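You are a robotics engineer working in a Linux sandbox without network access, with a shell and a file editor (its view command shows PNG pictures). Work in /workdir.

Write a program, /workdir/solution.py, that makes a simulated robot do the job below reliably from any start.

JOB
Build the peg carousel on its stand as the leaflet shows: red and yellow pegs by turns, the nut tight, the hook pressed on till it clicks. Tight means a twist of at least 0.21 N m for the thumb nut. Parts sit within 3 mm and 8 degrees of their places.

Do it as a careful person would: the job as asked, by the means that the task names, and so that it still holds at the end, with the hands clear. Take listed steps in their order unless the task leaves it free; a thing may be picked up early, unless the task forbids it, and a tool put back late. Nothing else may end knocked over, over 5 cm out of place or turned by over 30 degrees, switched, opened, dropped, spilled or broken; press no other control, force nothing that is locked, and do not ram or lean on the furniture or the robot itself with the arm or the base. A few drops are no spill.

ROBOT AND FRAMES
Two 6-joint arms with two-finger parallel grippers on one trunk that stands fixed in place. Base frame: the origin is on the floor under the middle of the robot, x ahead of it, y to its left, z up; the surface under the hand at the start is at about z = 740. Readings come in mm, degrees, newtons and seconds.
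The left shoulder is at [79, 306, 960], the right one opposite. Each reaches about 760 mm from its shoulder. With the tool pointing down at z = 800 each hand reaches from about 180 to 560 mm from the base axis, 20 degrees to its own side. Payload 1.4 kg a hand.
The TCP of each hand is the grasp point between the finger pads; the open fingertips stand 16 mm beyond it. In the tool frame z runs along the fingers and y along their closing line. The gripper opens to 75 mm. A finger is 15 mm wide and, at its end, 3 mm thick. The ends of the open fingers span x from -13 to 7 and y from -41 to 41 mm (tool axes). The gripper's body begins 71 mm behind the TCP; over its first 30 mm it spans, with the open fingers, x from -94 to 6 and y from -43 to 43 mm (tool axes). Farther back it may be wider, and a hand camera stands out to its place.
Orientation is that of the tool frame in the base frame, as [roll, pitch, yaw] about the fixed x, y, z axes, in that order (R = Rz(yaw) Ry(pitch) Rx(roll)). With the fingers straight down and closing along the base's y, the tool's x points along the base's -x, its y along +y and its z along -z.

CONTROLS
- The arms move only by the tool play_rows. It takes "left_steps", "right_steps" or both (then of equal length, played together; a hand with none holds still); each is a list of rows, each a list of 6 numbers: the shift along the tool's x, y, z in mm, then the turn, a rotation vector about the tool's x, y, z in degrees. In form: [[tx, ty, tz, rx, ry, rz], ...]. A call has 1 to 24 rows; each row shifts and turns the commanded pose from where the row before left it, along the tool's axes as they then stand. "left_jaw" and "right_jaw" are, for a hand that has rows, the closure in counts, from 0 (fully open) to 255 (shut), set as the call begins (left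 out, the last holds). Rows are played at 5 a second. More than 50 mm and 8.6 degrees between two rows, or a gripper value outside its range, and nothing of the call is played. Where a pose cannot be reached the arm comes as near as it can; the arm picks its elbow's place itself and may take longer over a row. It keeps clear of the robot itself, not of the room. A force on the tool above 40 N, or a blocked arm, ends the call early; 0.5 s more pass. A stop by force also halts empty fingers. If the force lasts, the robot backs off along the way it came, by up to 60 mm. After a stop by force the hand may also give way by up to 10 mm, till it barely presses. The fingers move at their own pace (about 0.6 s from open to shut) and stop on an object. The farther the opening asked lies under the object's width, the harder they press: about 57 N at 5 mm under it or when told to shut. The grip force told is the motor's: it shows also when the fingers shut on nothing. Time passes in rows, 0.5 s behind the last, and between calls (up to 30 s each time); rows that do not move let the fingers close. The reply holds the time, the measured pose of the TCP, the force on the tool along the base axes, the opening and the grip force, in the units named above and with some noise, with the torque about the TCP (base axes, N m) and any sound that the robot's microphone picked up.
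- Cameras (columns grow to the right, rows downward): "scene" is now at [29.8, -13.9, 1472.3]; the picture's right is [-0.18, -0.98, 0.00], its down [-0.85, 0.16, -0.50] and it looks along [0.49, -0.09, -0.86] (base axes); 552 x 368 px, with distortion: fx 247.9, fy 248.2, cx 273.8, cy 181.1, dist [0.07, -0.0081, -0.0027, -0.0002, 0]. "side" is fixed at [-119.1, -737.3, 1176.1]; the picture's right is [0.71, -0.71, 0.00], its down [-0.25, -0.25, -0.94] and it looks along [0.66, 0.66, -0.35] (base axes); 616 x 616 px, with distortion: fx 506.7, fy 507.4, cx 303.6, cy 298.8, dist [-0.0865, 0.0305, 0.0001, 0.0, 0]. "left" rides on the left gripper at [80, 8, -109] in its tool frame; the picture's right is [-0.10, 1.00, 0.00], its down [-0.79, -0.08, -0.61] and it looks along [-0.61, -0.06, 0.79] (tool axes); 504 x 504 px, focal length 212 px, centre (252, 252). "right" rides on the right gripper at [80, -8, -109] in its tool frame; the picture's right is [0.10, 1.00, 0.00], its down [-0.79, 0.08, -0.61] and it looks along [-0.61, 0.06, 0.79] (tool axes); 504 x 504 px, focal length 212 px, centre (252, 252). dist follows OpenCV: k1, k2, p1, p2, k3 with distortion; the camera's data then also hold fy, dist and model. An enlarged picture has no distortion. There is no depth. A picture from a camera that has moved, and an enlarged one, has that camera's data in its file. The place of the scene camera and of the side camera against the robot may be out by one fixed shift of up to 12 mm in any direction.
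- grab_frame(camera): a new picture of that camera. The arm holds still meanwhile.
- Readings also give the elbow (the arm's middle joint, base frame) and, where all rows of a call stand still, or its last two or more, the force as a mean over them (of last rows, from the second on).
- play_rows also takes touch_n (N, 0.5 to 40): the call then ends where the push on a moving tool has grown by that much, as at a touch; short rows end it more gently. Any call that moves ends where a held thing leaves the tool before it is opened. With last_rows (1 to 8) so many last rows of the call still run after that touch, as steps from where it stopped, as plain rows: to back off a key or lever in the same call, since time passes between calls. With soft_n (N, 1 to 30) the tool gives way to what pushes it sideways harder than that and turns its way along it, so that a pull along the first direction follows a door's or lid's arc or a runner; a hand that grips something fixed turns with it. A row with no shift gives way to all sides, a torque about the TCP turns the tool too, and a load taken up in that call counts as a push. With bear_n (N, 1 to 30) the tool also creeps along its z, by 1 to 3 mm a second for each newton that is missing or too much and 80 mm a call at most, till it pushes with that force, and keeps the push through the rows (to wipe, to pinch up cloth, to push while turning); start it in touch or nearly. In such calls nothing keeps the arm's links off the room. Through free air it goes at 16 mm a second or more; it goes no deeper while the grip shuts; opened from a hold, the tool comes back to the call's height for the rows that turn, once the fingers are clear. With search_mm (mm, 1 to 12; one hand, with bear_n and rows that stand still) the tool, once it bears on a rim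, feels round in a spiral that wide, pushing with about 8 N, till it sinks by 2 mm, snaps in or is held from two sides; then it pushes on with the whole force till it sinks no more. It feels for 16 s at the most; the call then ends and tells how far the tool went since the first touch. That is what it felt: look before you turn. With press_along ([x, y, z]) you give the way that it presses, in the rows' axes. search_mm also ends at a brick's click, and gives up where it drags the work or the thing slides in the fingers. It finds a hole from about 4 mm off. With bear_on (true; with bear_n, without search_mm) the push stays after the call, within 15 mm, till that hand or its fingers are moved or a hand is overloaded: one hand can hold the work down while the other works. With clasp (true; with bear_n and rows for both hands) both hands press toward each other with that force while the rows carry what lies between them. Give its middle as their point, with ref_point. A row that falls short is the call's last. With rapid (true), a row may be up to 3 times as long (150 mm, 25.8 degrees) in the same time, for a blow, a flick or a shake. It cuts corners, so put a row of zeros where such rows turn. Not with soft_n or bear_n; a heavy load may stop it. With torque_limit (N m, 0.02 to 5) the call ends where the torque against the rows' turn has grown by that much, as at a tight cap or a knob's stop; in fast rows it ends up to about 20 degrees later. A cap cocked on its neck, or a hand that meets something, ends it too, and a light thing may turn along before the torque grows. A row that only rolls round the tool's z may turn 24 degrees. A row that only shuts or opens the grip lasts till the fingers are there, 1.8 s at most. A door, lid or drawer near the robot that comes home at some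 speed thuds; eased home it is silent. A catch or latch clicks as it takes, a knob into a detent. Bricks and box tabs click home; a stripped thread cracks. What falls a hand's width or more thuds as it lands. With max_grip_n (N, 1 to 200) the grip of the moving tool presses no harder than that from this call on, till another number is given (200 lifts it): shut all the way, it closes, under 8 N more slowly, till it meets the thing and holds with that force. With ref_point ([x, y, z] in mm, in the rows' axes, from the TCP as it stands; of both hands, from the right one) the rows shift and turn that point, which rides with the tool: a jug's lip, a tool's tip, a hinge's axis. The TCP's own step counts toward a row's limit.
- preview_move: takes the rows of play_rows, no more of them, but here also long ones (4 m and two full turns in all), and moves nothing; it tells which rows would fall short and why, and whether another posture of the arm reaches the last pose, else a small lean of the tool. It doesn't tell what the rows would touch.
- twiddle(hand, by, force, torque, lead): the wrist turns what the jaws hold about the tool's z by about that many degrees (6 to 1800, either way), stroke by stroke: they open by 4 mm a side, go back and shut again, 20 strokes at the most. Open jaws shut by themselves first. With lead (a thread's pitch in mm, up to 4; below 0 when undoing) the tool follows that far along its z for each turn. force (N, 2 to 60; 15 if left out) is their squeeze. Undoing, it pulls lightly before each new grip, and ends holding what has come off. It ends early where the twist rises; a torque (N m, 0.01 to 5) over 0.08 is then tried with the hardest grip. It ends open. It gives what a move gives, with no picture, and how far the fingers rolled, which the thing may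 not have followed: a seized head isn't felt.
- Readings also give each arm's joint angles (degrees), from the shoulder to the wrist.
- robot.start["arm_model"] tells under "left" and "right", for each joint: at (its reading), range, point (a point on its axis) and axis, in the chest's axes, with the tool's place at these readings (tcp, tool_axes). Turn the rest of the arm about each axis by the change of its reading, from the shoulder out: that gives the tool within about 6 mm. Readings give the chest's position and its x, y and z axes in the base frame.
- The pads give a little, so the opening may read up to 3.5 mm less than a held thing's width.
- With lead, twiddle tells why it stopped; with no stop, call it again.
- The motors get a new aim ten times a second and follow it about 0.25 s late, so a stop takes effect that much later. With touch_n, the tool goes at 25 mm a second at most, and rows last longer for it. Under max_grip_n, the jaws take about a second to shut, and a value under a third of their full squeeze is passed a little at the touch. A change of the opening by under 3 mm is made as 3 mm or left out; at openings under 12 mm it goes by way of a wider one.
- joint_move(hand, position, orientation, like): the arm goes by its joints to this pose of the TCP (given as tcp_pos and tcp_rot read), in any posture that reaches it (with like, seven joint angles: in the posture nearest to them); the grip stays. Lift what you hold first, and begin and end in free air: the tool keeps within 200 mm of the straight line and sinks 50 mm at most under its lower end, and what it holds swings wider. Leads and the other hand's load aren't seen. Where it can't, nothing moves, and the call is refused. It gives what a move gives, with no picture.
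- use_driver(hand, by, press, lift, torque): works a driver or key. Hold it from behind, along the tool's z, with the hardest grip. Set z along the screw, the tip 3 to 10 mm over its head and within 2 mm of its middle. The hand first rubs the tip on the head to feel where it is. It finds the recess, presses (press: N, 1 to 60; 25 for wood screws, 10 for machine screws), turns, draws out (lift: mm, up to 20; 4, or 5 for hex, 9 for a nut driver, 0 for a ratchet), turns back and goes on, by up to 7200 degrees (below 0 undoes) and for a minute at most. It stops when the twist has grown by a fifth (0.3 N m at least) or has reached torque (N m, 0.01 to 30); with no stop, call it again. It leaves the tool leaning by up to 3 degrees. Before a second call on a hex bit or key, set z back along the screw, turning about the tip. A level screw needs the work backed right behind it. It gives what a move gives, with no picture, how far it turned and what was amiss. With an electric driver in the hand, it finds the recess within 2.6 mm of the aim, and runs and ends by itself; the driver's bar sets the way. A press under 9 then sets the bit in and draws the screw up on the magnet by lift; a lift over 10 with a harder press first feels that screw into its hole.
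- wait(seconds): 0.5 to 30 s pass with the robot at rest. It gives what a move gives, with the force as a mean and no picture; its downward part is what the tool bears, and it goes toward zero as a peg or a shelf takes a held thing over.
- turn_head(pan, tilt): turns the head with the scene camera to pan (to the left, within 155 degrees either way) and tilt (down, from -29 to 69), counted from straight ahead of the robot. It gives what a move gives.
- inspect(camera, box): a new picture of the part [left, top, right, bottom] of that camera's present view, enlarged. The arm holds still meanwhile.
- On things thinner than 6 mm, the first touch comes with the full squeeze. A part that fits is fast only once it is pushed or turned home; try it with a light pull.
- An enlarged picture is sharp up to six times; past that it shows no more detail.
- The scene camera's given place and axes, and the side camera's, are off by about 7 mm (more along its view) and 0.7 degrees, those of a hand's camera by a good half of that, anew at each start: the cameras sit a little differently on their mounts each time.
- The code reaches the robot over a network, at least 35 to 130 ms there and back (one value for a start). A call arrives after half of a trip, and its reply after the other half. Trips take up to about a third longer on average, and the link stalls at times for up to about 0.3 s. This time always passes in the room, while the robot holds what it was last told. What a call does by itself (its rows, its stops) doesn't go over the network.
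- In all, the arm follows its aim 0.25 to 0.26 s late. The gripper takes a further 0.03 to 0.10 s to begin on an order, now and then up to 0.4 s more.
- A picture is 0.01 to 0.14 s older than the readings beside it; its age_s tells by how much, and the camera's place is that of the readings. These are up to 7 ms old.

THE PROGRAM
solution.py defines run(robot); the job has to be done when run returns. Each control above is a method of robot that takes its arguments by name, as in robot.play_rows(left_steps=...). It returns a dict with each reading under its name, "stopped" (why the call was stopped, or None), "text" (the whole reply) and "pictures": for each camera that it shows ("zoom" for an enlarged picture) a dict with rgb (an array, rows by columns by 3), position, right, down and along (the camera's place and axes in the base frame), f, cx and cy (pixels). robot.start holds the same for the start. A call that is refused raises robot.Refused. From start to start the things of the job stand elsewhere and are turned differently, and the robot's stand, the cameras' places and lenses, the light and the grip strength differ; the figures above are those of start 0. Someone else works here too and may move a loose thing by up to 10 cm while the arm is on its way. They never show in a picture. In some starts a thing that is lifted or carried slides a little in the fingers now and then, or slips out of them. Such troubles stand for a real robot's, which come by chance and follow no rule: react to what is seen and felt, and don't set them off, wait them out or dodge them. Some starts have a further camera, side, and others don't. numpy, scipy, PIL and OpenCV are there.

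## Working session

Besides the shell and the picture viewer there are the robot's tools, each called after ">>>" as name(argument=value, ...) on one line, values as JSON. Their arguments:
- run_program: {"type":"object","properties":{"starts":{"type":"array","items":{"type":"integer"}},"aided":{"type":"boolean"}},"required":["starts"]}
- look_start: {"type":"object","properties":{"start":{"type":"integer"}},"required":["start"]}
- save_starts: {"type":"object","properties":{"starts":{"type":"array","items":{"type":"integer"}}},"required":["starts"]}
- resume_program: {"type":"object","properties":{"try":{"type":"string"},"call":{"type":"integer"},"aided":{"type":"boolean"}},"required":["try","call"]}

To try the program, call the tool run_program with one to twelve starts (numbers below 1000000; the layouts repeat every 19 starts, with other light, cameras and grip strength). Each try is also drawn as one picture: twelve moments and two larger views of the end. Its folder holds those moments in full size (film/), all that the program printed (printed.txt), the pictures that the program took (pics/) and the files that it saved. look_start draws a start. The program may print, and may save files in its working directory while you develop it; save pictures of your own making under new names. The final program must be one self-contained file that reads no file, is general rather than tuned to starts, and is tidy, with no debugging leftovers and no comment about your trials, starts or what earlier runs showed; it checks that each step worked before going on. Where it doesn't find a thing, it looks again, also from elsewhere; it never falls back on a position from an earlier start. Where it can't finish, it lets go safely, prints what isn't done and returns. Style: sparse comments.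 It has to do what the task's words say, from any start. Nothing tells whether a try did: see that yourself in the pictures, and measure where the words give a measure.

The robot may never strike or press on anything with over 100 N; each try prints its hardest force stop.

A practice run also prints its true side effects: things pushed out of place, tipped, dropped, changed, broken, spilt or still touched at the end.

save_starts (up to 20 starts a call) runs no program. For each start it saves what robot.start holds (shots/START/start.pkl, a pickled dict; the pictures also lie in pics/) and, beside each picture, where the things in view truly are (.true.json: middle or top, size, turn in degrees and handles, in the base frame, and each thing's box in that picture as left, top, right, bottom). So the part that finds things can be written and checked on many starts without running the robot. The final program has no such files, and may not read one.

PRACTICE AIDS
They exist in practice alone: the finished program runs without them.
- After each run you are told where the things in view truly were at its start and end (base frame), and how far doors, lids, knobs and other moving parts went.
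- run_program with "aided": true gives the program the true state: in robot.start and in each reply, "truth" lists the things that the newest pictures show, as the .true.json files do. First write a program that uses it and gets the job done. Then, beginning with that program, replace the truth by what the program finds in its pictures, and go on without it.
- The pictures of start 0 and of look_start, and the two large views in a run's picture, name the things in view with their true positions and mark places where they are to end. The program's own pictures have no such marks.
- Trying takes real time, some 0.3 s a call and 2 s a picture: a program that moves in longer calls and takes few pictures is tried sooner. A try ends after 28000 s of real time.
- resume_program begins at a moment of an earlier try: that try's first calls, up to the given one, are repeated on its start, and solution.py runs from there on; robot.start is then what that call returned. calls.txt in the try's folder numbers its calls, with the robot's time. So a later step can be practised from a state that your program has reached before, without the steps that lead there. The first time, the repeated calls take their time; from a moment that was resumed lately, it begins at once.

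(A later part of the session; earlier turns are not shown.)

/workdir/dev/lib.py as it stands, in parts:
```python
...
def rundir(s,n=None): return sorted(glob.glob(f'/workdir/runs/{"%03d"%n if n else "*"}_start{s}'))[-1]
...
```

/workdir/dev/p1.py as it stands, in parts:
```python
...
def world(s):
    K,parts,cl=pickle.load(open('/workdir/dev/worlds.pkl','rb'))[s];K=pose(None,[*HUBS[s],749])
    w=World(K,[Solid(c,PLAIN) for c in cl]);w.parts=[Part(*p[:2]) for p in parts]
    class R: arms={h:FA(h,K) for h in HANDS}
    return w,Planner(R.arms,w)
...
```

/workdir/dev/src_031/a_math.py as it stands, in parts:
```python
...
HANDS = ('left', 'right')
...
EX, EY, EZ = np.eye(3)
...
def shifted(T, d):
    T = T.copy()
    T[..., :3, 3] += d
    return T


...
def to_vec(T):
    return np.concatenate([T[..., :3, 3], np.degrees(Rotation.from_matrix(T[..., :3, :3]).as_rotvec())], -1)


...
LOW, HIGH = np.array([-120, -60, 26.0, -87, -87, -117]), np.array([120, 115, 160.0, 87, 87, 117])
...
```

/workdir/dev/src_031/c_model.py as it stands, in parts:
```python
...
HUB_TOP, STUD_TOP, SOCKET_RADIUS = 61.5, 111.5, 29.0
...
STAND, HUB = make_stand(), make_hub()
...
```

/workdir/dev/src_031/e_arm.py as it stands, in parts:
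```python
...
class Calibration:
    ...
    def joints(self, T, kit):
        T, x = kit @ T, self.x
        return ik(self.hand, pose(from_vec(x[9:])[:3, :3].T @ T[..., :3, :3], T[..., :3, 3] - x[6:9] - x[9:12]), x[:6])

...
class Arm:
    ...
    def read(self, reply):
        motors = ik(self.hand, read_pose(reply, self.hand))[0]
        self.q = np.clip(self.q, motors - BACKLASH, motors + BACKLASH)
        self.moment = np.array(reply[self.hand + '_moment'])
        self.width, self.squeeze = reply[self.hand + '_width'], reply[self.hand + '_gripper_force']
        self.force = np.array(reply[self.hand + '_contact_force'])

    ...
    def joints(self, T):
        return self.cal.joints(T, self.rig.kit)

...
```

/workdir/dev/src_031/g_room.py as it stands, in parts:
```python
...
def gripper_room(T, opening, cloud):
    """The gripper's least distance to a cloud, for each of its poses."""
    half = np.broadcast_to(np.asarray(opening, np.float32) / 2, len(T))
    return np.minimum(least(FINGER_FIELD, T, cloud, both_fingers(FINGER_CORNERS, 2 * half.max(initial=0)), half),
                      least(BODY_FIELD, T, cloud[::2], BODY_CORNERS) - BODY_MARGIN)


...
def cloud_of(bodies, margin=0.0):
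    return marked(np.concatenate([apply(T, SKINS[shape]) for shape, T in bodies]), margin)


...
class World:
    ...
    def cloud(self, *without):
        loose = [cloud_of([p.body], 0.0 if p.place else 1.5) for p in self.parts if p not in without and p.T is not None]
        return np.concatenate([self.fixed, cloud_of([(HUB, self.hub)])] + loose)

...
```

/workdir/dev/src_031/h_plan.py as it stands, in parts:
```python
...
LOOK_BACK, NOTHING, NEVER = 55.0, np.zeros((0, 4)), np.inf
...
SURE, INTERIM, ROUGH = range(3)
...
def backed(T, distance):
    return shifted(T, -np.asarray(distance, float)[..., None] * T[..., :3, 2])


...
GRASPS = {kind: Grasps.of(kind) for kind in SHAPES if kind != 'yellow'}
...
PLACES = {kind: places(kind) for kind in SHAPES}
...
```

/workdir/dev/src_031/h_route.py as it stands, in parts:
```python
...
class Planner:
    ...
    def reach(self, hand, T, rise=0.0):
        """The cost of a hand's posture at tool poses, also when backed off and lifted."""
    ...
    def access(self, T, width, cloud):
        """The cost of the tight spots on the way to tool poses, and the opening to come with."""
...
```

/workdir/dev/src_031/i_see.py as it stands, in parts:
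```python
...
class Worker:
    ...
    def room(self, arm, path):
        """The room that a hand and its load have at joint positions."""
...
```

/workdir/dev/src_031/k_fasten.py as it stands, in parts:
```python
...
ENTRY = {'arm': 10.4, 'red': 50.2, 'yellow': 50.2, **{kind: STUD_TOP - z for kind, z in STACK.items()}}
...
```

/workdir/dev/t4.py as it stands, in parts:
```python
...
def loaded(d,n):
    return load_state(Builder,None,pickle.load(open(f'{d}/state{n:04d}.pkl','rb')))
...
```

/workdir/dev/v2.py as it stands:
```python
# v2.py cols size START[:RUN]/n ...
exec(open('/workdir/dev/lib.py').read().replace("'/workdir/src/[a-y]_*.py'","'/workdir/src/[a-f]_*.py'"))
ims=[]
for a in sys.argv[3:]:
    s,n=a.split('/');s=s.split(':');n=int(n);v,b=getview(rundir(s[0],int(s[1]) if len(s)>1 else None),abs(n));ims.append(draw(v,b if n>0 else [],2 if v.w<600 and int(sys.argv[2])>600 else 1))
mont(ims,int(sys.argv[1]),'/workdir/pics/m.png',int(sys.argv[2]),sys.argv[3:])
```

```bash
cd /workdir; export OMP_NUM_THREADS=1; python3 dev/v2.py 4 330 46:31/146 46:31/147 46:31/148 46:31/149 46:31/150 46:31/151 46:31/154 46:31/158
```

```text
(no output)
```

View /workdir/pics/m.png

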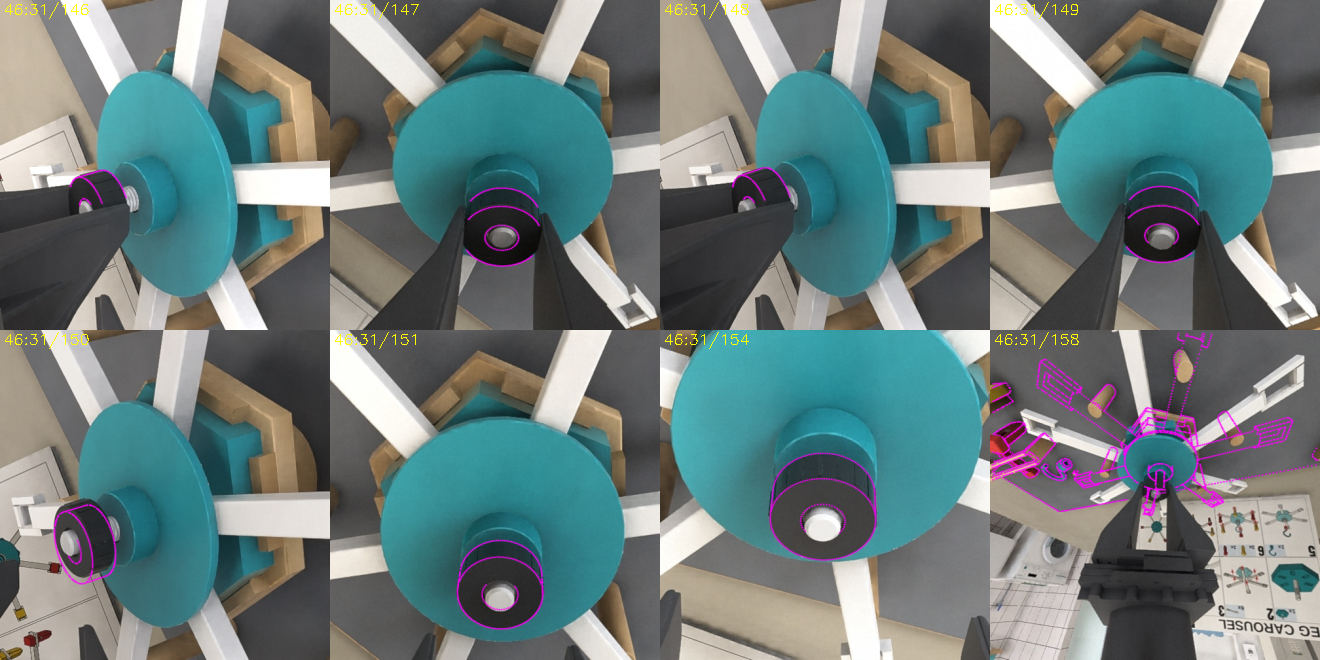

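```bash
cd /workdir; export OMP_NUM_THREADS=1; grep -c -i "click" runs/03[01]_start*/out.txt | tr '\n' ' ' | sed 's/runs.//g;s/.out.txt//g'; grep -n clicks src/e_arm.py; python3 dev/v2.py 4 330 50:31/118 50:31/120 50:31/122 50:31/123 50:31/124 50:31/126 50:31/127 50:31/128
```

```text
030_start20:0 030_start21:0 030_start23:0 030_start24:0 030_start26:0 030_start27:0 030_start28:0 030_start30:0 030_start33:0 030_start34:0 030_start35:0 030_start37:0 031_start38:0 031_start41:0 031_start43:0 031_start44:0 031_start45:0 031_start46:0 031_start48:0 031_start50:0 031_start51:0 031_start52:0 031_start55:0 031_start56:0 179:        self.robot, self.reply, self.kit, self.clicks = robot, robot.start, np.eye(4), 0
184:        self.clicks += any(line.startswith('heard') and ('snap' in line or 'click' in line)
```

View /workdir/pics/m.png

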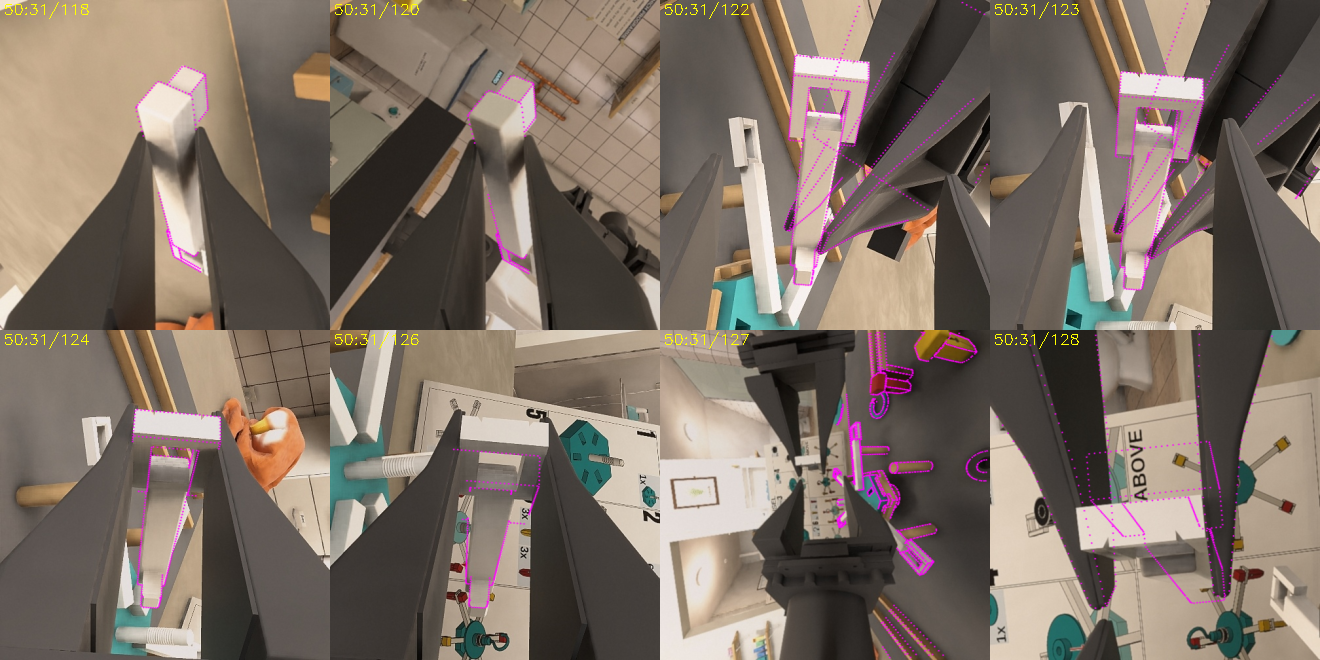

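```bash
cd /workdir; grep -E "plan|TROUBLE|!!|slide|search|survey" runs/031_start55/out.txt | awk '$1>=640' | cut -c1-230 | head -44; echo; grep -h "heard" runs/03[01]_start*/out.txt | sed 's/.*\[/[/' | cut -c1-80| sort | uniq -c
```

```text
641 1043s survey [('red', [-0.0, -299.0, 32.0], 0), ('red', [-81.0, -224.0, 12.0], 0), ('red', [-55.0, -320.0, 38.0], 0), ('yellow', [-150.0, -181.0, 32.0], 0), ('yellow', [-169.0, -273.0, 33.0], 0), ('yellow', [-145.0, -360.0, 32
641 1043s plan yellow [-169. -273.   33.]  left fit 0.4 cpu 0.4 
655 1071s plan yellow held  left fit 0.5 cpu 0.0 
674 1095s plan red [  -0. -299.   32.]  left fit 0.6 cpu 0.5 
691 1120s plan red held  left fit 0.4 cpu 0.0 
711 1149s plan yellow [-150. -181.   32.]  left fit 0.5 cpu 0.3 
725 1174s plan yellow held  left fit 0.3 cpu 0.0 
743 1203s plan yellow [-145. -360.   32.]  left fit 1.0 cpu 0.2 
753 1233s TROUBLE a yellow is not where it was  
768 1244s survey [('red', [-81.0, -224.0, 12.0], 0), ('red', [-55.0, -320.0, 38.0], 0)]  [v219]
768 1244s plan red [ -55. -320.   38.]  left fit 1.0 cpu 0.2 
785 1272s plan red held  left fit 0.2 cpu 0.0 
806 1305s plan red [ -81. -224.   12.]  left take inf cpu 0.0 
806 1305s slide red 3.5 ('left', array([-0.24,  0.  , -0.97]), array([ 5.8 , 17.52,  8.2 ]), array([ 0., 70.,  0.])) 
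835 1380s survey [('red', [-96.0, -188.0, 12.0], 0)]  [v235]
835 1380s plan red [ -96. -188.   12.]  right pass 6.0 cpu 0.9 
851 1405s plan red held  right stop 2.7 cpu 0.4 
858 1421s plan red [  -1. -280.   12.]  right fit 1.1 cpu 0.1 
870 1434s plan red held  right fit 0.8 cpu 0.0 
896 1474s search [-145. -360.   32.] []  [v256]
903 1490s search [-150. -181.   32.] []  [v258]
910 1506s search [-169. -273.   32.] []  [v260]
916 1520s search [130. 380.   0.] []  [v262]
920 1524s search [-110.  130.    0.] []  [v264]
926 1538s search [ 130. -380.    0.] []  [v266]
933 1555s search [ 130. -130.    0.] []  [v268]
937 1561s search [-110. -130.    0.] []  [v270]
943 1576s search [-110. -380.    0.] []  [v272]
949 1591s search [130. 130.   0.] []  [v274]
953 1595s search [-110.  380.    0.] []  [v276]
953 1595s TROUBLE no red is seen  
967 1599s survey []  [v277]
972 1611s search [-145. -360.   32.] []  [v279]
979 1628s search [-150. -181.   32.] []  [v281]
986 1644s search [-169. -273.   32.] []  [v283]
992 1656s search [-110.  380.    0.] []  [v285]
996 1661s search [130. 130.   0.] []  [v287]
1002 1673s search [ 130. -380.    0.] []  [v289]
1008 1686s search [130. 380.   0.] []  [v291]
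1013 1693s search [-110. -130.    0.] []  [v293]
1017 1698s search [-110.  130.    0.] []  [v295]
1022 1706s search [ 130. -130.    0.] []  [v297]
1029 1722s search [-110. -380.    0.] []  [v299]
1029 1722s TROUBLE no red is seen  

     18 ['heard: snap'] 
      1 ['heard: thud, thud'] 
```

```bash
cd /workdir; grep -E "plan|TROUBLE|!!|slide|poor" runs/031_start52/out.txt | cut -c1-130 | head -50; tail -12 runs/031_start52/out.txt | cut -c1-150
```

```text
35 78s plan arm [-136.  266.   15.]  left stop 3.5 cpu 4.4 
51 110s plan arm held  left stop 3.4 cpu 0.7 
58 124s plan arm [-114.  122.    7.]  right fit 1.6 cpu 2.3 
85 185s plan arm held  right fit 1.1 cpu 0.0 
107 210s plan arm [  5. 126.   8.]  left take 4.7 cpu 1.9 
107 210s plan arm [-61. 313.  11.]  left take 4.7 cpu 3.2 
107 210s plan arm [  2. 266.  15.]  left take 5.2 cpu 3.6 
107 210s plan arm [ 48. 266.  15.]  left take 5.0 cpu 0.5 
107 210s plan arm [149. 223.   9.]  left take inf cpu 0.0 
130 268s plan arm held  left stop 7.6 cpu 0.8 
136 278s plan arm [-98. 141.   7.]  left take 6.1 cpu 2.9 
136 278s plan arm [-61. 313.  11.]  left take 4.7 cpu 2.4 
136 278s plan arm [  2. 266.  15.]  left take 5.2 cpu 2.3 
136 278s plan arm [ 48. 266.  15.]  left take 5.0 cpu 0.5 
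136 278s plan arm [149. 223.   9.]  left take inf cpu 0.0 
150 309s plan arm held  left stop 8.1 cpu 0.7 
156 319s plan arm [-98. 141.   7.]  left take 6.1 cpu 3.6 
156 319s plan arm [-161.   66.    7.]  left take 6.1 cpu 2.9 
156 319s plan arm [  2. 266.  15.]  left take 4.9 cpu 2.2 
156 319s plan arm [ 48. 266.  15.]  left take 5.0 cpu 0.4 
156 319s plan arm [149. 223.   9.]  left take inf cpu 0.0 
174 356s plan arm held  left stop 7.6 cpu 0.6 
180 368s plan arm [-106.  351.    7.]  left take 6.1 cpu 1.7 
180 368s plan arm [-98. 141.   7.]  left take 6.1 cpu 3.0 
180 368s plan arm [-161.   66.    7.]  left take 6.1 cpu 3.5 
180 368s plan arm [ 48. 266.  15.]  left take 5.0 cpu 0.5 
180 368s plan arm [149. 223.   9.]  left take inf cpu 0.0 
196 404s plan arm held  left stop 8.3 cpu 0.7 
202 416s plan arm [-106.  351.    7.]  left take 6.1 cpu 1.5 
202 416s plan arm [-98. 141.   7.]  left take 6.1 cpu 3.3 
202 416s plan arm [-49. 198.   7.]  left take 6.2 cpu 2.2 
202 416s plan arm [-161.   66.    7.]  left take 6.1 cpu 3.9 
202 416s plan arm [149. 223.   9.]  left take inf cpu 0.0 
217 453s plan arm held  left stop 7.6 cpu 0.8 
223 462s plan arm [-106.  351.    7.]  left take 7.6 cpu 1.7 
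223 462s plan arm [-98. 141.   7.]  left take 6.1 cpu 3.5 
223 462s plan arm [-49. 198.   7.]  left take 6.2 cpu 2.4 
223 462s plan arm [-161.   66.    7.]  left take 6.1 cpu 3.9 
223 462s plan arm [149. 223.   9.]  left take inf cpu 0.0 
237 502s plan arm held  left stop 7.9 cpu 0.7 
243 510s plan arm [-106.  351.    7.]  left take 7.6 cpu 1.4 
243 510s plan arm [-98. 141.   7.]  left take 6.1 cpu 3.0 
243 510s plan arm [-139.   -0.    7.]  right take 7.6 cpu 3.0 
243 510s plan arm [-49. 198.   7.]  left take 6.2 cpu 1.5 
243 510s plan arm [149. 223.   9.]  left take inf cpu 0.0 
257 546s plan arm held  left stop 7.9 cpu 0.8 
263 557s plan arm [-106.  351.    7.]  left take 7.6 cpu 1.5 
263 557s plan arm [-151.  161.    7.]  left take 7.6 cpu 4.3 
263 557s plan arm [-139.   -0.    7.]  right take 7.6 cpu 4.0 
263 557s plan arm [-49. 198.   7.]  left take 6.2 cpu 2.7 
2045 4186s Traceback (most recent call last):
  File "solution.py", line 3213, in run
    w.build()
    ~~~~~~~^^
  File "solution.py", line 3080, in build
    save_state(self)  #DBG
    ~~~~~~~~~~^^^^^^
  File "solution.py", line 3175, in save_state
    raise TimeoutError
TimeoutError
 
2045 4186s UNDONE ['5 x arm not in place', '3 x red not in place', '3 x yellow not in place', '1 x cover not in place', '1 x nut not in place', '1 x h
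```

```bash
cd /workdir; export OMP_NUM_THREADS=1; cat > dev/q7.py <<'EOF'
exec(open('/workdir/dev/t4.py').read().split("if __name__")[0])
w=loaded(rundir('52',31),107);P=w.planner
print(w.rig.kit[:3,3],to_vec(w.rig.kit)[3:],to_vec(w.world.hub),[(p.kind,p.place) for p in w.world.parts if p.place])
for h in HANDS: print(h,w.arms[h].cal.x)
G=GRASPS['arm'];G=G[G.grade==SURE]
seat=w.seat(('arm',330),PLACES['arm']['arm',330][0]);cloud=w.world.cloud()
T=seat@G.T
for h in HANDS:
    m=[w.arms[h].joints(X)[1] for X in (T,backed(T,LOOK_BACK),shifted(T,22*EZ))]
    r=P.reach(h,T,22);ok=np.isfinite(r)&(T[:,2,2]<-0.15)
    print(h,[(x>2).sum() for x in m],ok.sum())
    a=P.access(T[ok],G.width[ok],cloud)[0];print(' access',np.isfinite(a).sum())
    a=P.access(T,G.width,cloud)[0];k=np.flatnonzero(np.isfinite(a)&(T[:,2,2]<-0.15));mm=np.min(m,0)[k]
    for i in k[np.argsort(-mm)[:6]]: print('  ',G.T[i,:3,3].round(1),T[i,:3,2],'acc %.1f'%a[i],'cost %.1f'%G.cost[i],[round(x[i],1) for x in m],w.arms[h].joints(T[i])[0].round())
    k=np.flatnonzero(ok);room=gripper_room(T[k],G.width[k]+9,cloud)
    for i in np.argsort(-room)[:5]: print('   r',G.T[k[i],:3,3].round(1),T[k[i],:3,2],'%.1f'%room[i],'%.1f'%r[k[i]],[round(gripper_room(T[k[i]][None],21,c)[0],1) for c in (w.world.fixed,cloud_of([(HUB,w.world.hub)]))])
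EOF
python3 dev/q7.py; sed -n 1,143p src/e_arm.py
```

```text
[568.8  -55.83 748.29] [ 0.    0.   -0.02] [ 0.46 -0.23  0.   -0.   -0.02 -0.02] [('arm', ('arm', 30))]
left [ 0.53  0.3  -0.29 -0.84 -0.14  1.67  0.56 -9.71  2.14  1.13  0.19 -1.09  0.06  0.01 -0.21]
right [-0.15  0.63 -0.28 -2.74  0.34 -0.78 -4.46 -4.59  3.09 -0.5  -0.39  0.32 -0.16  0.08 -0.05]
left [np.int64(165), np.int64(169), np.int64(167)] 100
 access 0
   [38.4  0.  16.2] [ 0.61 -0.35 -0.71] acc 0.7 cost 0.8 [np.float64(-23.0), np.float64(20.6), np.float64(-26.2)] [-35.  83.  14.  39.  -3.  -5.]
   [ 7.9  0.  17.3] [ 0.53 -0.3  -0.79] acc 2.0 cost 0.9 [np.float64(-22.4), np.float64(14.1), np.float64(-26.3)] [-35.  81.  14.  49.  -3.  -5.]
   [39.7  0.  13.9] [ 0.61 -0.35 -0.71] acc 0.7 cost 0.3 [np.float64(-23.9), np.float64(20.0), np.float64(-27.0)] [-35.  83.  14.  39.  -3.  -5.]
   [41.1  0.  11.1] [ 0.61 -0.35 -0.71] acc 1.1 cost 0.1 [np.float64(-25.1), np.float64(19.3), np.float64(-28.0)] [-35.  83.  14.  39.  -3.  -5.]
   [42.9  0.   7.9] [ 0.61 -0.35 -0.71] acc 2.0 cost 0.1 [np.float64(-26.4), np.float64(18.4), np.float64(-29.3)] [-35.  83.  14.  38.  -3.  -5.]
   [15.9  0.  17.3] [ 0.53 -0.3  -0.79] acc 1.0 cost 0.9 [np.float64(-30.3), np.float64(4.9), np.float64(-34.1)] [-35.  81.  14.  49.  -3.  -5.]
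   r [-1.6  0.  16.2] [ 0.61 -0.35 -0.71] 1.3 0.5 [np.float64(13.4), np.float64(1.3)]
   r [-2.9  0.  14.8] [ 0.69 -0.4  -0.61] 1.1 0.3 [np.float64(7.1), np.float64(1.1)]
   r [ 6.4  0.  16.2] [ 0.61 -0.35 -0.71] 1.0 0.6 [np.float64(8.4), np.float64(1.4)]
   r [-0.3  0.  13.9] [ 0.61 -0.35 -0.71] 0.4 0.5 [np.float64(10.4), np.float64(0.4)]
   r [ 5.1  0.  14.8] [ 0.69 -0.4  -0.61] 0.4 0.4 [np.float64(1.1), np.float64(0.4)]
right [np.int64(173), np.int64(164), np.int64(165)] 108
 access 0
   [10.1  0.  18.6] [ 0.33 -0.19 -0.92] acc 1.4 cost 0.5 [np.float64(-2.6), np.float64(-0.5), np.float64(-2.6)] [  32.   71.   35.   65.   19. -120.]
   [38.4  0.  16.2] [ 0.61 -0.35 -0.71] acc 0.7 cost 0.8 [np.float64(4.7), np.float64(15.4), np.float64(-2.6)] [28. 73. 31. 51. 36. 49.]
   [39.7  0.  13.9] [ 0.61 -0.35 -0.71] acc 0.7 cost 0.3 [np.float64(4.3), np.float64(15.5), np.float64(-3.0)] [27. 73. 30. 50. 36. 49.]
   [41.1  0.  11.1] [ 0.61 -0.35 -0.71] acc 1.1 cost 0.1 [np.float64(3.9), np.float64(15.5), np.float64(-3.6)] [27. 74. 30. 50. 36. 48.]
   [18.1  0.  18.6] [ 0.33 -0.19 -0.92] acc 0.8 cost 0.4 [np.float64(-3.4), np.float64(-1.3), np.float64(-4.0)] [  31.   73.   30.   68.   19. -120.]
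   [42.9  0.   7.9] [ 0.61 -0.35 -0.71] acc 2.0 cost 0.1 [np.float64(3.2), np.float64(15.5), np.float64(-4.3)] [27. 74. 29. 50. 36. 48.]
   r [51.1  0.  14.8] [ 0.69 -0.4  -0.61] 1.6 0.8 [np.float64(1.6), np.float64(6.0)]
   r [-1.6  0.  16.2] [ 0.61 -0.35 -0.71] 1.3 0.6 [np.float64(13.4), np.float64(1.3)]
   r [-2.9  0.  14.8] [ 0.69 -0.4  -0.61] 1.1 0.5 [np.float64(7.1), np.float64(1.1)]
   r [56.6  0.   7.2] [ 0.69 -0.4  -0.61] 1.1 0.9 [np.float64(1.1), np.float64(1.3)]
   r [ 6.4  0.  16.2] [ 0.61 -0.35 -0.71] 1.0 0.7 [np.float64(8.4), np.float64(1.4)]


# ---------------------------------------------------------------- one arm: calibration and motion

DEAD_BAND = np.array([0.38, 0.85, 0.5, 0.45, 0.46, 0.42])
BACKLASH = np.array([0.16, 0.03, 0.03, 0.02, 0.04, 0.02])
STIFFNESS = np.array([1.4, 1.4, 1.4, 0.175, 0.175, 0.175])  # N m to a degree
AIM_SPARE = np.array([1.0, 1.0, 4.0, 0.6, 0.6, 0.6])
LEAST_STEP = np.array([0.02, 0.04, 0.04, 0.05, 0.05, 0.1])
LOCAL_ERROR = np.array([1.0, 1.0, 1.0, 0.3, 0.3, 0.3])


class Calibration:
    """A Kalman filter on the joints' zeros, a shift of the base and an error that is local to a posture."""

    def __init__(self, hand):
        self.hand, self.last = hand, None
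        self.x = np.zeros(15)
        self.P = np.diag(np.r_[1.0, 1.2, 1.2, 2.2, 2.0, 2.2, 12, 12, 9, LOCAL_ERROR] ** 2)
        # The readings are best in the middle of the work space, so the shift goes with the zeros.
        middle = np.array([0, 25, 85, 65, 0, 0.0])
        link = np.eye(15)
        link[6:9, :6] = -self.jacobian(middle, np.eye(4))[:3, :6]
        self.P = link @ self.P @ link.T

    def tool(self, q, kit, x=None):
        x = self.x if x is None else x
        T = fk(self.hand, q + x[:6])
        T = pose(from_vec(x[9:])[:3, :3] @ T[..., :3, :3], T[..., :3, 3] + x[6:9] + x[9:12])
        return inv(kit) @ T

    def joints(self, T, kit):
        T, x = kit @ T, self.x
        return ik(self.hand, pose(from_vec(x[9:])[:3, :3].T @ T[..., :3, :3], T[..., :3, 3] - x[6:9] - x[9:12]), x[:6])

    def jacobian(self, q, kit):
        T = self.tool(q, kit)
        return np.array([offset_from(self.tool(q, kit, self.x + d), T, np.zeros(3)) for d in np.eye(15) * 0.01]).T * 100

    def expect(self, q, kit, drift=0.2):
        """The covariance of the tool's pose at a posture."""
        if self.last is not None:
            keep = np.r_[np.ones(9), np.full(6, np.exp(-np.abs(q - self.last) @ [8, 8, 6, 4, 3, 2] / 250))]
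            self.x = self.x * keep
            self.P = self.P * np.outer(keep, keep) + np.diag((1 - keep ** 2) * np.r_[np.zeros(9), LOCAL_ERROR ** 2])
        self.P = self.P + np.diag(np.r_[np.zeros(9), drift * LOCAL_ERROR] ** 2)
        self.last = q
        J = self.jacobian(q, kit)
        return J @ self.P @ J.T

    def learn(self, q, kit, T, info):
        """Take in a tool pose that was fitted with the expected covariance as its prior."""
        J = self.jacobian(q, kit)
        S = J @ self.P @ J.T
        gain = self.P @ J.T @ np.linalg.inv(S)
        for _ in range(2):
            self.x = self.x + gain @ offset_from(T, self.tool(q, kit), np.zeros(3))
        self.P = self.P - gain @ (S - np.linalg.inv(info)) @ gain.T


class Arm:
    """Poses are true ones in the kit frame; q and aim are as the robot reads and commands them."""

    def __init__(self, rig, hand):
        self.rig, self.hand, self.cal, self.q = rig, hand, Calibration(hand), np.zeros(6)
        self.read(rig.reply)
        self.aim = read_pose(rig.reply, hand)
        picture = rig.reply['pictures'][hand]
        self.mount = inv(self.aim) @ camera_pose(picture)
        self.lens = picture['f'], np.array([picture['cx'], picture['cy']]), len(picture['rgb'])
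        self.lag = np.array([-DEAD_BAND, DEAD_BAND])
        self.held, self.grip, self.grade, self.gains = None, None, None, np.ones(3)

    def read(self, reply):
        motors = ik(self.hand, read_pose(reply, self.hand))[0]
        self.q = np.clip(self.q, motors - BACKLASH, motors + BACKLASH)
        self.moment = np.array(reply[self.hand + '_moment'])
        self.width, self.squeeze = reply[self.hand + '_width'], reply[self.hand + '_gripper_force']
        self.force = np.array(reply[self.hand + '_contact_force'])

    def tool(self, q=None):
        return self.cal.tool(self.q if q is None else q, self.rig.kit)

    def joints(self, T):
        return self.cal.joints(T, self.rig.kit)

    def load(self):
        """The pose of the held part."""
        return self.tool() @ inv(self.grip)

    def play(self, aims, **options):
        """Play joint aims as rows. Only a touch that was asked for may end them early."""
        rows = []
        for T in fk(self.hand, np.clip(aims, LOW - AIM_SPARE, HIGH + AIM_SPARE)):
            v = to_vec(inv(self.aim) @ T)
            count = int(max(np.linalg.norm(v[:3]) / 48, np.linalg.norm(v[3:]) / 8.3)) + 1
            for X in blend(self.aim, T, np.arange(1, count + 1) / count):
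                v = to_vec(inv(self.aim) @ X)
                rows.append([round(float(a), 1) for a in v[:3]] + [round(float(a), 2) for a in v[3:]])
                self.aim = self.aim @ from_vec(rows[-1])
        for first in range(0, len(rows), 24):
            reply = self.rig.call('play_rows', **{self.hand + '_steps': rows[first:first + 24]}, **options)
            if reply['stopped'] or 'out of reach' in reply['text']:
                self.rig.relax()
                if 'touch_n' in options:
                    return
                raise Trouble(f"the {self.hand} hand stopped short: {reply['stopped'] or 'out of reach'}")

    def rates(self, q, point):
        """How a point of the tool shifts and turns for a degree of each joint."""
        return np.array([offset_from(self.tool(q + d), self.tool(q), point) for d in np.eye(6) * 0.01]).T * 100

    def lead(self, q, point, force):
        """How far the joints' aims must lead for a point of the tool to push with a force."""
        return force @ np.degrees(self.rates(q, point)[:3]) / 1000 / STIFFNESS

    def outward(self, T):
        """The level way from the shoulder to a pose."""
        return unit((T[:3, 3] - apply(inv(self.rig.kit), ARM_BASE[self.hand])) * [1, 1, 0])

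    def follow(self, path, trust=1.0, free=True, **options):
        """Go along joint positions, with each joint's aim ahead by its friction."""
        start, ahead = self.q, ik(self.hand, self.aim)[0] - self.q
        at, aims = start.copy(), []
        way = np.zeros(6)
        moving = np.abs(np.array(path) - start).max(0) > LEAST_STEP
        for q in path:
            step = moving & (np.abs(q - at) > LEAST_STEP)
            way, at = np.where(step, np.sign(q - at), way), np.where(step, q, at)
            lag = np.where(way > 0, self.lag[1], self.lag[0])
            taut = ahead / lag > 0.6
            aims.append(np.where(way == 0, start + 0.6 * ahead,
                                 q + np.where(taut & (np.abs(q - start) < 0.5), ahead, trust * lag)))
        self.play(aims, **options)
        seen = ik(self.hand, self.aim)[0] - self.q
        if free and (np.abs(seen) > DEAD_BAND + 2.5).any():
            self.rig.relax()
        elif free:
            for side, sign in enumerate((-1, 1)):
                moved = (way == sign) & ((self.q - start) * sign > 0.15)
                new = sign * np.clip(sign * seen, 0.4 * DEAD_BAND, 1.6 * DEAD_BAND)
                self.lag[side] += np.where(moved, 0.3 * (new - self.lag[side]), 0)
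```

```bash
cd /workdir; export OMP_NUM_THREADS=1; cat > dev/q8.py <<'EOF'
exec(open('/workdir/dev/t4.py').read().split("if __name__")[0])
w=loaded(rundir('52',31),107);P=w.planner
G=GRASPS['arm'];G=G[G.grade==SURE]
seat=w.seat(('arm',330),PLACES['arm']['arm',330][0]);cloud=w.world.cloud()
T=seat@G.T
print(LOW,HIGH,SOCKET_RADIUS,HUB_TOP,STUD_TOP,ENTRY)
for h in ('right',):
    r=P.reach(h,T,22);ok=np.isfinite(r)&(T[:,2,2]<-0.15)
    k=np.flatnonzero(ok);room=gripper_room(T[k],G.width[k]+9,cloud)
    for i in np.argsort(-room)[:10]:
        X=T[k[i]][None]
        print('   r',G.T[k[i],:3,3].round(1),X[0,:3,2],X[0,2,0].round(1),'cost %.1f %.1f'%(G.cost[k[i]],r[k[i]]),'shut',gripper_room(X,12,cloud),np.array([gripper_room(backed(X,b),21,cloud)[0] for b in (0,8,20,36,55)]),np.array([gripper_room(backed(X,b),32,cloud)[0] for b in (0,8,20,36,55)]))
EOF
python3 dev/q8.py
```

```text
[-120.  -60.   26.  -87.  -87. -117.] [120. 115. 160.  87.  87. 117.] 29.0 61.5 111.5 {'arm': 10.4, 'red': 50.2, 'yellow': 50.2, 'cover': 38.400000000000006, 'nut': 23.099999999999994, 'hook': 10.200000000000003}
   r [51.1  0.  14.8] [ 0.69 -0.4  -0.61] -0.8 cost 0.8 0.8 shut [0.4] [ 1.62  4.67  6.   13.03 14.89] [ 1.62  4.67  6.   13.03 18.29]
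   r [-1.6  0.  16.2] [ 0.61 -0.35 -0.71] -0.7 cost 1.0 0.6 shut [1.02] [1.25 3.95 4.02 6.14 6.01] [ 0.01  2.12  3.03 11.14 11.01]
   r [-2.9  0.  14.8] [ 0.69 -0.4  -0.61] -0.8 cost 0.8 0.5 shut [0.4] [1.07 2.15 3.83 6.1  6.01] [ 0.22  1.    1.07 10.9  11.01]
   r [56.6  0.   7.2] [ 0.69 -0.4  -0.61] -0.8 cost 0.3 0.9 shut [-0.96] [ 1.07 -1.38  3.    5.   12.68] [ 1.07 -1.38  3.    5.   16.05]
   r [ 6.4  0.  16.2] [ 0.61 -0.35 -0.71] -0.7 cost 0.9 0.7 shut [1.] [1.   6.03 7.54 6.31 6.02] [ 1.    5.25  6.6  11.31 11.02]
   r [54.5  0.  10.2] [ 0.69 -0.4  -0.61] -0.8 cost 0.3 0.8 shut [-0.98] [ 0.97  0.46  6.    7.53 13.51] [ 0.97  0.46  6.    7.53 16.77]
   r [ 5.1  0.  14.8] [ 0.69 -0.4  -0.61] -0.8 cost 0.7 0.5 shut [0.4] [0.4  4.77 6.09 6.22 6.01] [ 0.4   4.19  4.26 10.09 11.01]
   r [-0.3  0.  13.9] [ 0.61 -0.35 -0.71] -0.7 cost 0.5 0.6 shut [-0.1] [0.4  3.16 3.65 6.14 6.01] [ 0.04  2.14  2.02 11.14 11.01]
   r [-1.3  0.  12.7] [ 0.69 -0.4  -0.61] -0.8 cost 0.4 0.5 shut [-0.28] [0.4  1.25 3.06 6.1  6.01] [-0.76  0.16  0.7   8.12 11.01]
   r [26.4  0.  16.2] [ 0.61 -0.35 -0.71] -0.7 cost 0.7 1.2 shut [0.] [ 0.    5.   10.87 10.39  9.9 ] [ 0.    5.   13.44 14.1  13.6 ]
```

```bash
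cd /workdir; grep -n "thud" runs/03[01]_start*/out.txt | cut -c1-200; grep -vE "shows|STATE" runs/031_start55/out.txt | awk '$1>=722 && $1<=768' | cut -c1-200; grep survey runs/031_start55/out.txt | head -3 | cut -c1-900
```

```text
runs/031_start55/out.txt:105:143 268s !! play_rows None ['heard: thud, thud'] 
722 1170s grip width 20.2 of 21.0 [ 0.21  1.28 -1.15 -0.08  0.7   0.34] 
723 1172s lift [ 0.22 -0.22  0.18  0.    0.   -0.01] [ 0.6  0.7 -1.7] 
724 1174s lift [-0.4   0.43 -0.24  0.1   0.1  -0.03] [ 2.7 -1.7 -2.6] 
725 1174s held yellow ['0.93'] [-0.55  0.15  0.35  0.13  0.13  0.  ] 0.93 1.0  [v205]
725 1174s plan yellow held  left fit 0.3 cpu 0.0 
725 1174s travel left 23 -1.5 [ 19.  20.  94.  63.  -1. -71.] 
727 1179s held yellow ['0.98'] [-0.58 -0.22  1.25 -0.22 -0.19 -0.03] 0.98 1.0  [v206]
729 1181s look left sup 0.80 0.80 n 921 tries 0 doubt 4 [-0.47  0.53  0.16  0.04  0.06  0.11]  [v207]
729 1181s watch right 3.5 3.1 [ 0.74  0.51 -0.43] 280.0 [ 0.04  0.37 -0.93] 
729 1181s travel right 46 -44.8 [ 62.  40.  89. -11.   0.  92.] 
732 1192s look right sup 0.90 0.90 n 1112 tries 0 doubt 4 [-1.12 -0.25 -1.1  -0.15  0.22  0.13]  [v208]
734 1192s anchor 0.84 [ 0.03 -0.03 -0.02 -0.    0.05  0.07] ('0.76 1.0', array([ 1.32,  0.59, -1.13])) ('0.92 1.0', array([-0.17, -0.17,  0.27])) 
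734 1192s held yellow ['0.85'] [ 0.79  0.32 -1.96  0.43 -0.45 -0.26] 0.96 1.0 0.75 1.0  [v209] [v210]
738 1196s anchor 0.74 [-0.14  0.02 -0.   -0.02  0.02  0.12] ('0.64 1.0', array([ 0.52,  0.45, -0.65])) ('0.85 1.0', array([-0.21, -0.16,  0.44])) 
738 1196s held yellow ['0.83'] [-0.52 -0.04  0.55 -0.04  0.43 -0.02] 0.95 1.0 0.71 1.0  [v211] [v212]
738 1196s enter ('yellow', 90) left 0.3 q2 100 [0.99 0.17] [-0.07  0.22  0.01] [-0.21 -0.65 42.86] [ 0.03 -0.66 42.32 -0.49 -0.01 -0.16] [-1.4 -1.5  1.3] 
739 1200s down [ 0.52  0.19  5.    0.05 -0.03 -0.06] [0.5 0.6 2.3] 
743 1203s anchor 0.77 [-0.39  0.04  0.03  0.12  0.02 -0.13] ('0.72 1.0', array([ 1.4 ,  0.84, -0.62])) ('0.81 1.0', array([-1.06, -0.28,  0.37])) 
743 1203s sits ('yellow', 90) 0.92 [ 0.12  0.04 -0.43  0.32 -0.06  0.69]  [v213] [v214]
743 1203s plan yellow [-145. -360.   32.]  left fit 1.0 cpu 0.2 
743 1203s travel right 46 -44.4 [-95. -10. 105.  80.   0.   0.] 
746 1216s travel left 47 -2.4 [-60.  39.  76.  56.  20.  78.] 
748 1226s in sight 0.69 
749 1226s look left sup 0.76 0.76 n 316 tries 1 doubt 4 [-0.2   2.56 -2.93  0.27  0.14  0.17]  [v215]
750 1226s examine yellow mean -0.55 sup 0.02 0 [ 0.38  0.13 -0.02 -0.07  0.07  0.04]  [v216]
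750 1226s in sight 0.00 
750 1226s travel left 19 -26.0 [-61.  27.  96.  34.   5. -12.] 
752 1233s look left sup 0.71 0.71 n 389 tries 0 doubt 4 [-0.83  0.05 -1.3   0.04  0.21 -0.11]  [v217]
753 1233s examine yellow mean -0.88 sup 0.10 0 [-1.46  5.29  5.25  0.63 -0.01 -0.2 ]  [v218]
753 1233s TROUBLE a yellow is not where it was  
753 1233s travel left 35 -27.2 [ 95. -10. 105.  80.   0.   0.] 
768 1244s scene 0.87 
768 1244s board [-0.7  -1.23  1.13 -1.51 -0.22  0.21 -0.3   1.95] 
768 1244s hub [ 0.4   0.19  0.   -0.    0.   -1.06] [ 0.81  0.96 35.  ] 
768 1244s survey [('red', [-81.0, -224.0, 12.0], 0), ('red', [-55.0, -320.0, 38.0], 0)]  [v219]
768 1244s plan red [ -55. -320.   38.]  left fit 1.0 cpu 0.2 
768 1244s travel left 39 -72.0 [-55.  46.  61.  62.   2.  35.] 
13 9s survey [('cover', [263.0, -251.0, -1.0], 0), ('hook', [17.0, -106.0, 8.0], 0), ('red', [0.0, -301.0, 32.0], 1), ('red', [-81.0, -226.0, 12.0], 0), ('red', [-55.0, -322.0, 38.0], 0), ('yellow', [-145.0, -360.0, 32.0], 0), ('yellow', [-151.0, -182.0, 32.0], 0), ('yellow', [-169.0, -275.0, 32.0], 0), ('nut', [84.0, -143.0, 5.0], 0), ('arm', [-138.0, 268.0, 24.0], 3), ('arm', [-46.0, 266.0, 15.0], 0), ('arm', [71.0, 162.0, 7.0], 2), ('arm', [34.0, 371.0, 7.0], 0), ('arm', [112.0, 267.0, 5.0], 0), ('arm', [-46.0, 137.0, 7.0], 0)]  [v001]
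311 530s survey [('cover', [263.0, -250.0, -2.0], 0), ('hook', [18.0, -106.0, 8.0], 0), ('red', [-0.0, -299.0, 32.0], 0), ('red', [-81.0, -224.0, 12.0], 0), ('red', [-55.0, -320.0, 38.0], 0), ('yellow', [-150.0, -181.0, 32.0], 0), ('yellow', [-169.0, -273.0, 32.0], 0), ('yellow', [-145.0, -360.0, 32.0], 0), ('nut', [84.0, -142.0, 5.0], 0)]  [v104]
641 1043s survey [('red', [-0.0, -299.0, 32.0], 0), ('red', [-81.0, -224.0, 12.0], 0), ('red', [-55.0, -320.0, 38.0], 0), ('yellow', [-150.0, -181.0, 32.0], 0), ('yellow', [-169.0, -273.0, 33.0], 0), ('yellow', [-145.0, -360.0, 32.0], 0)]  [v175]
```

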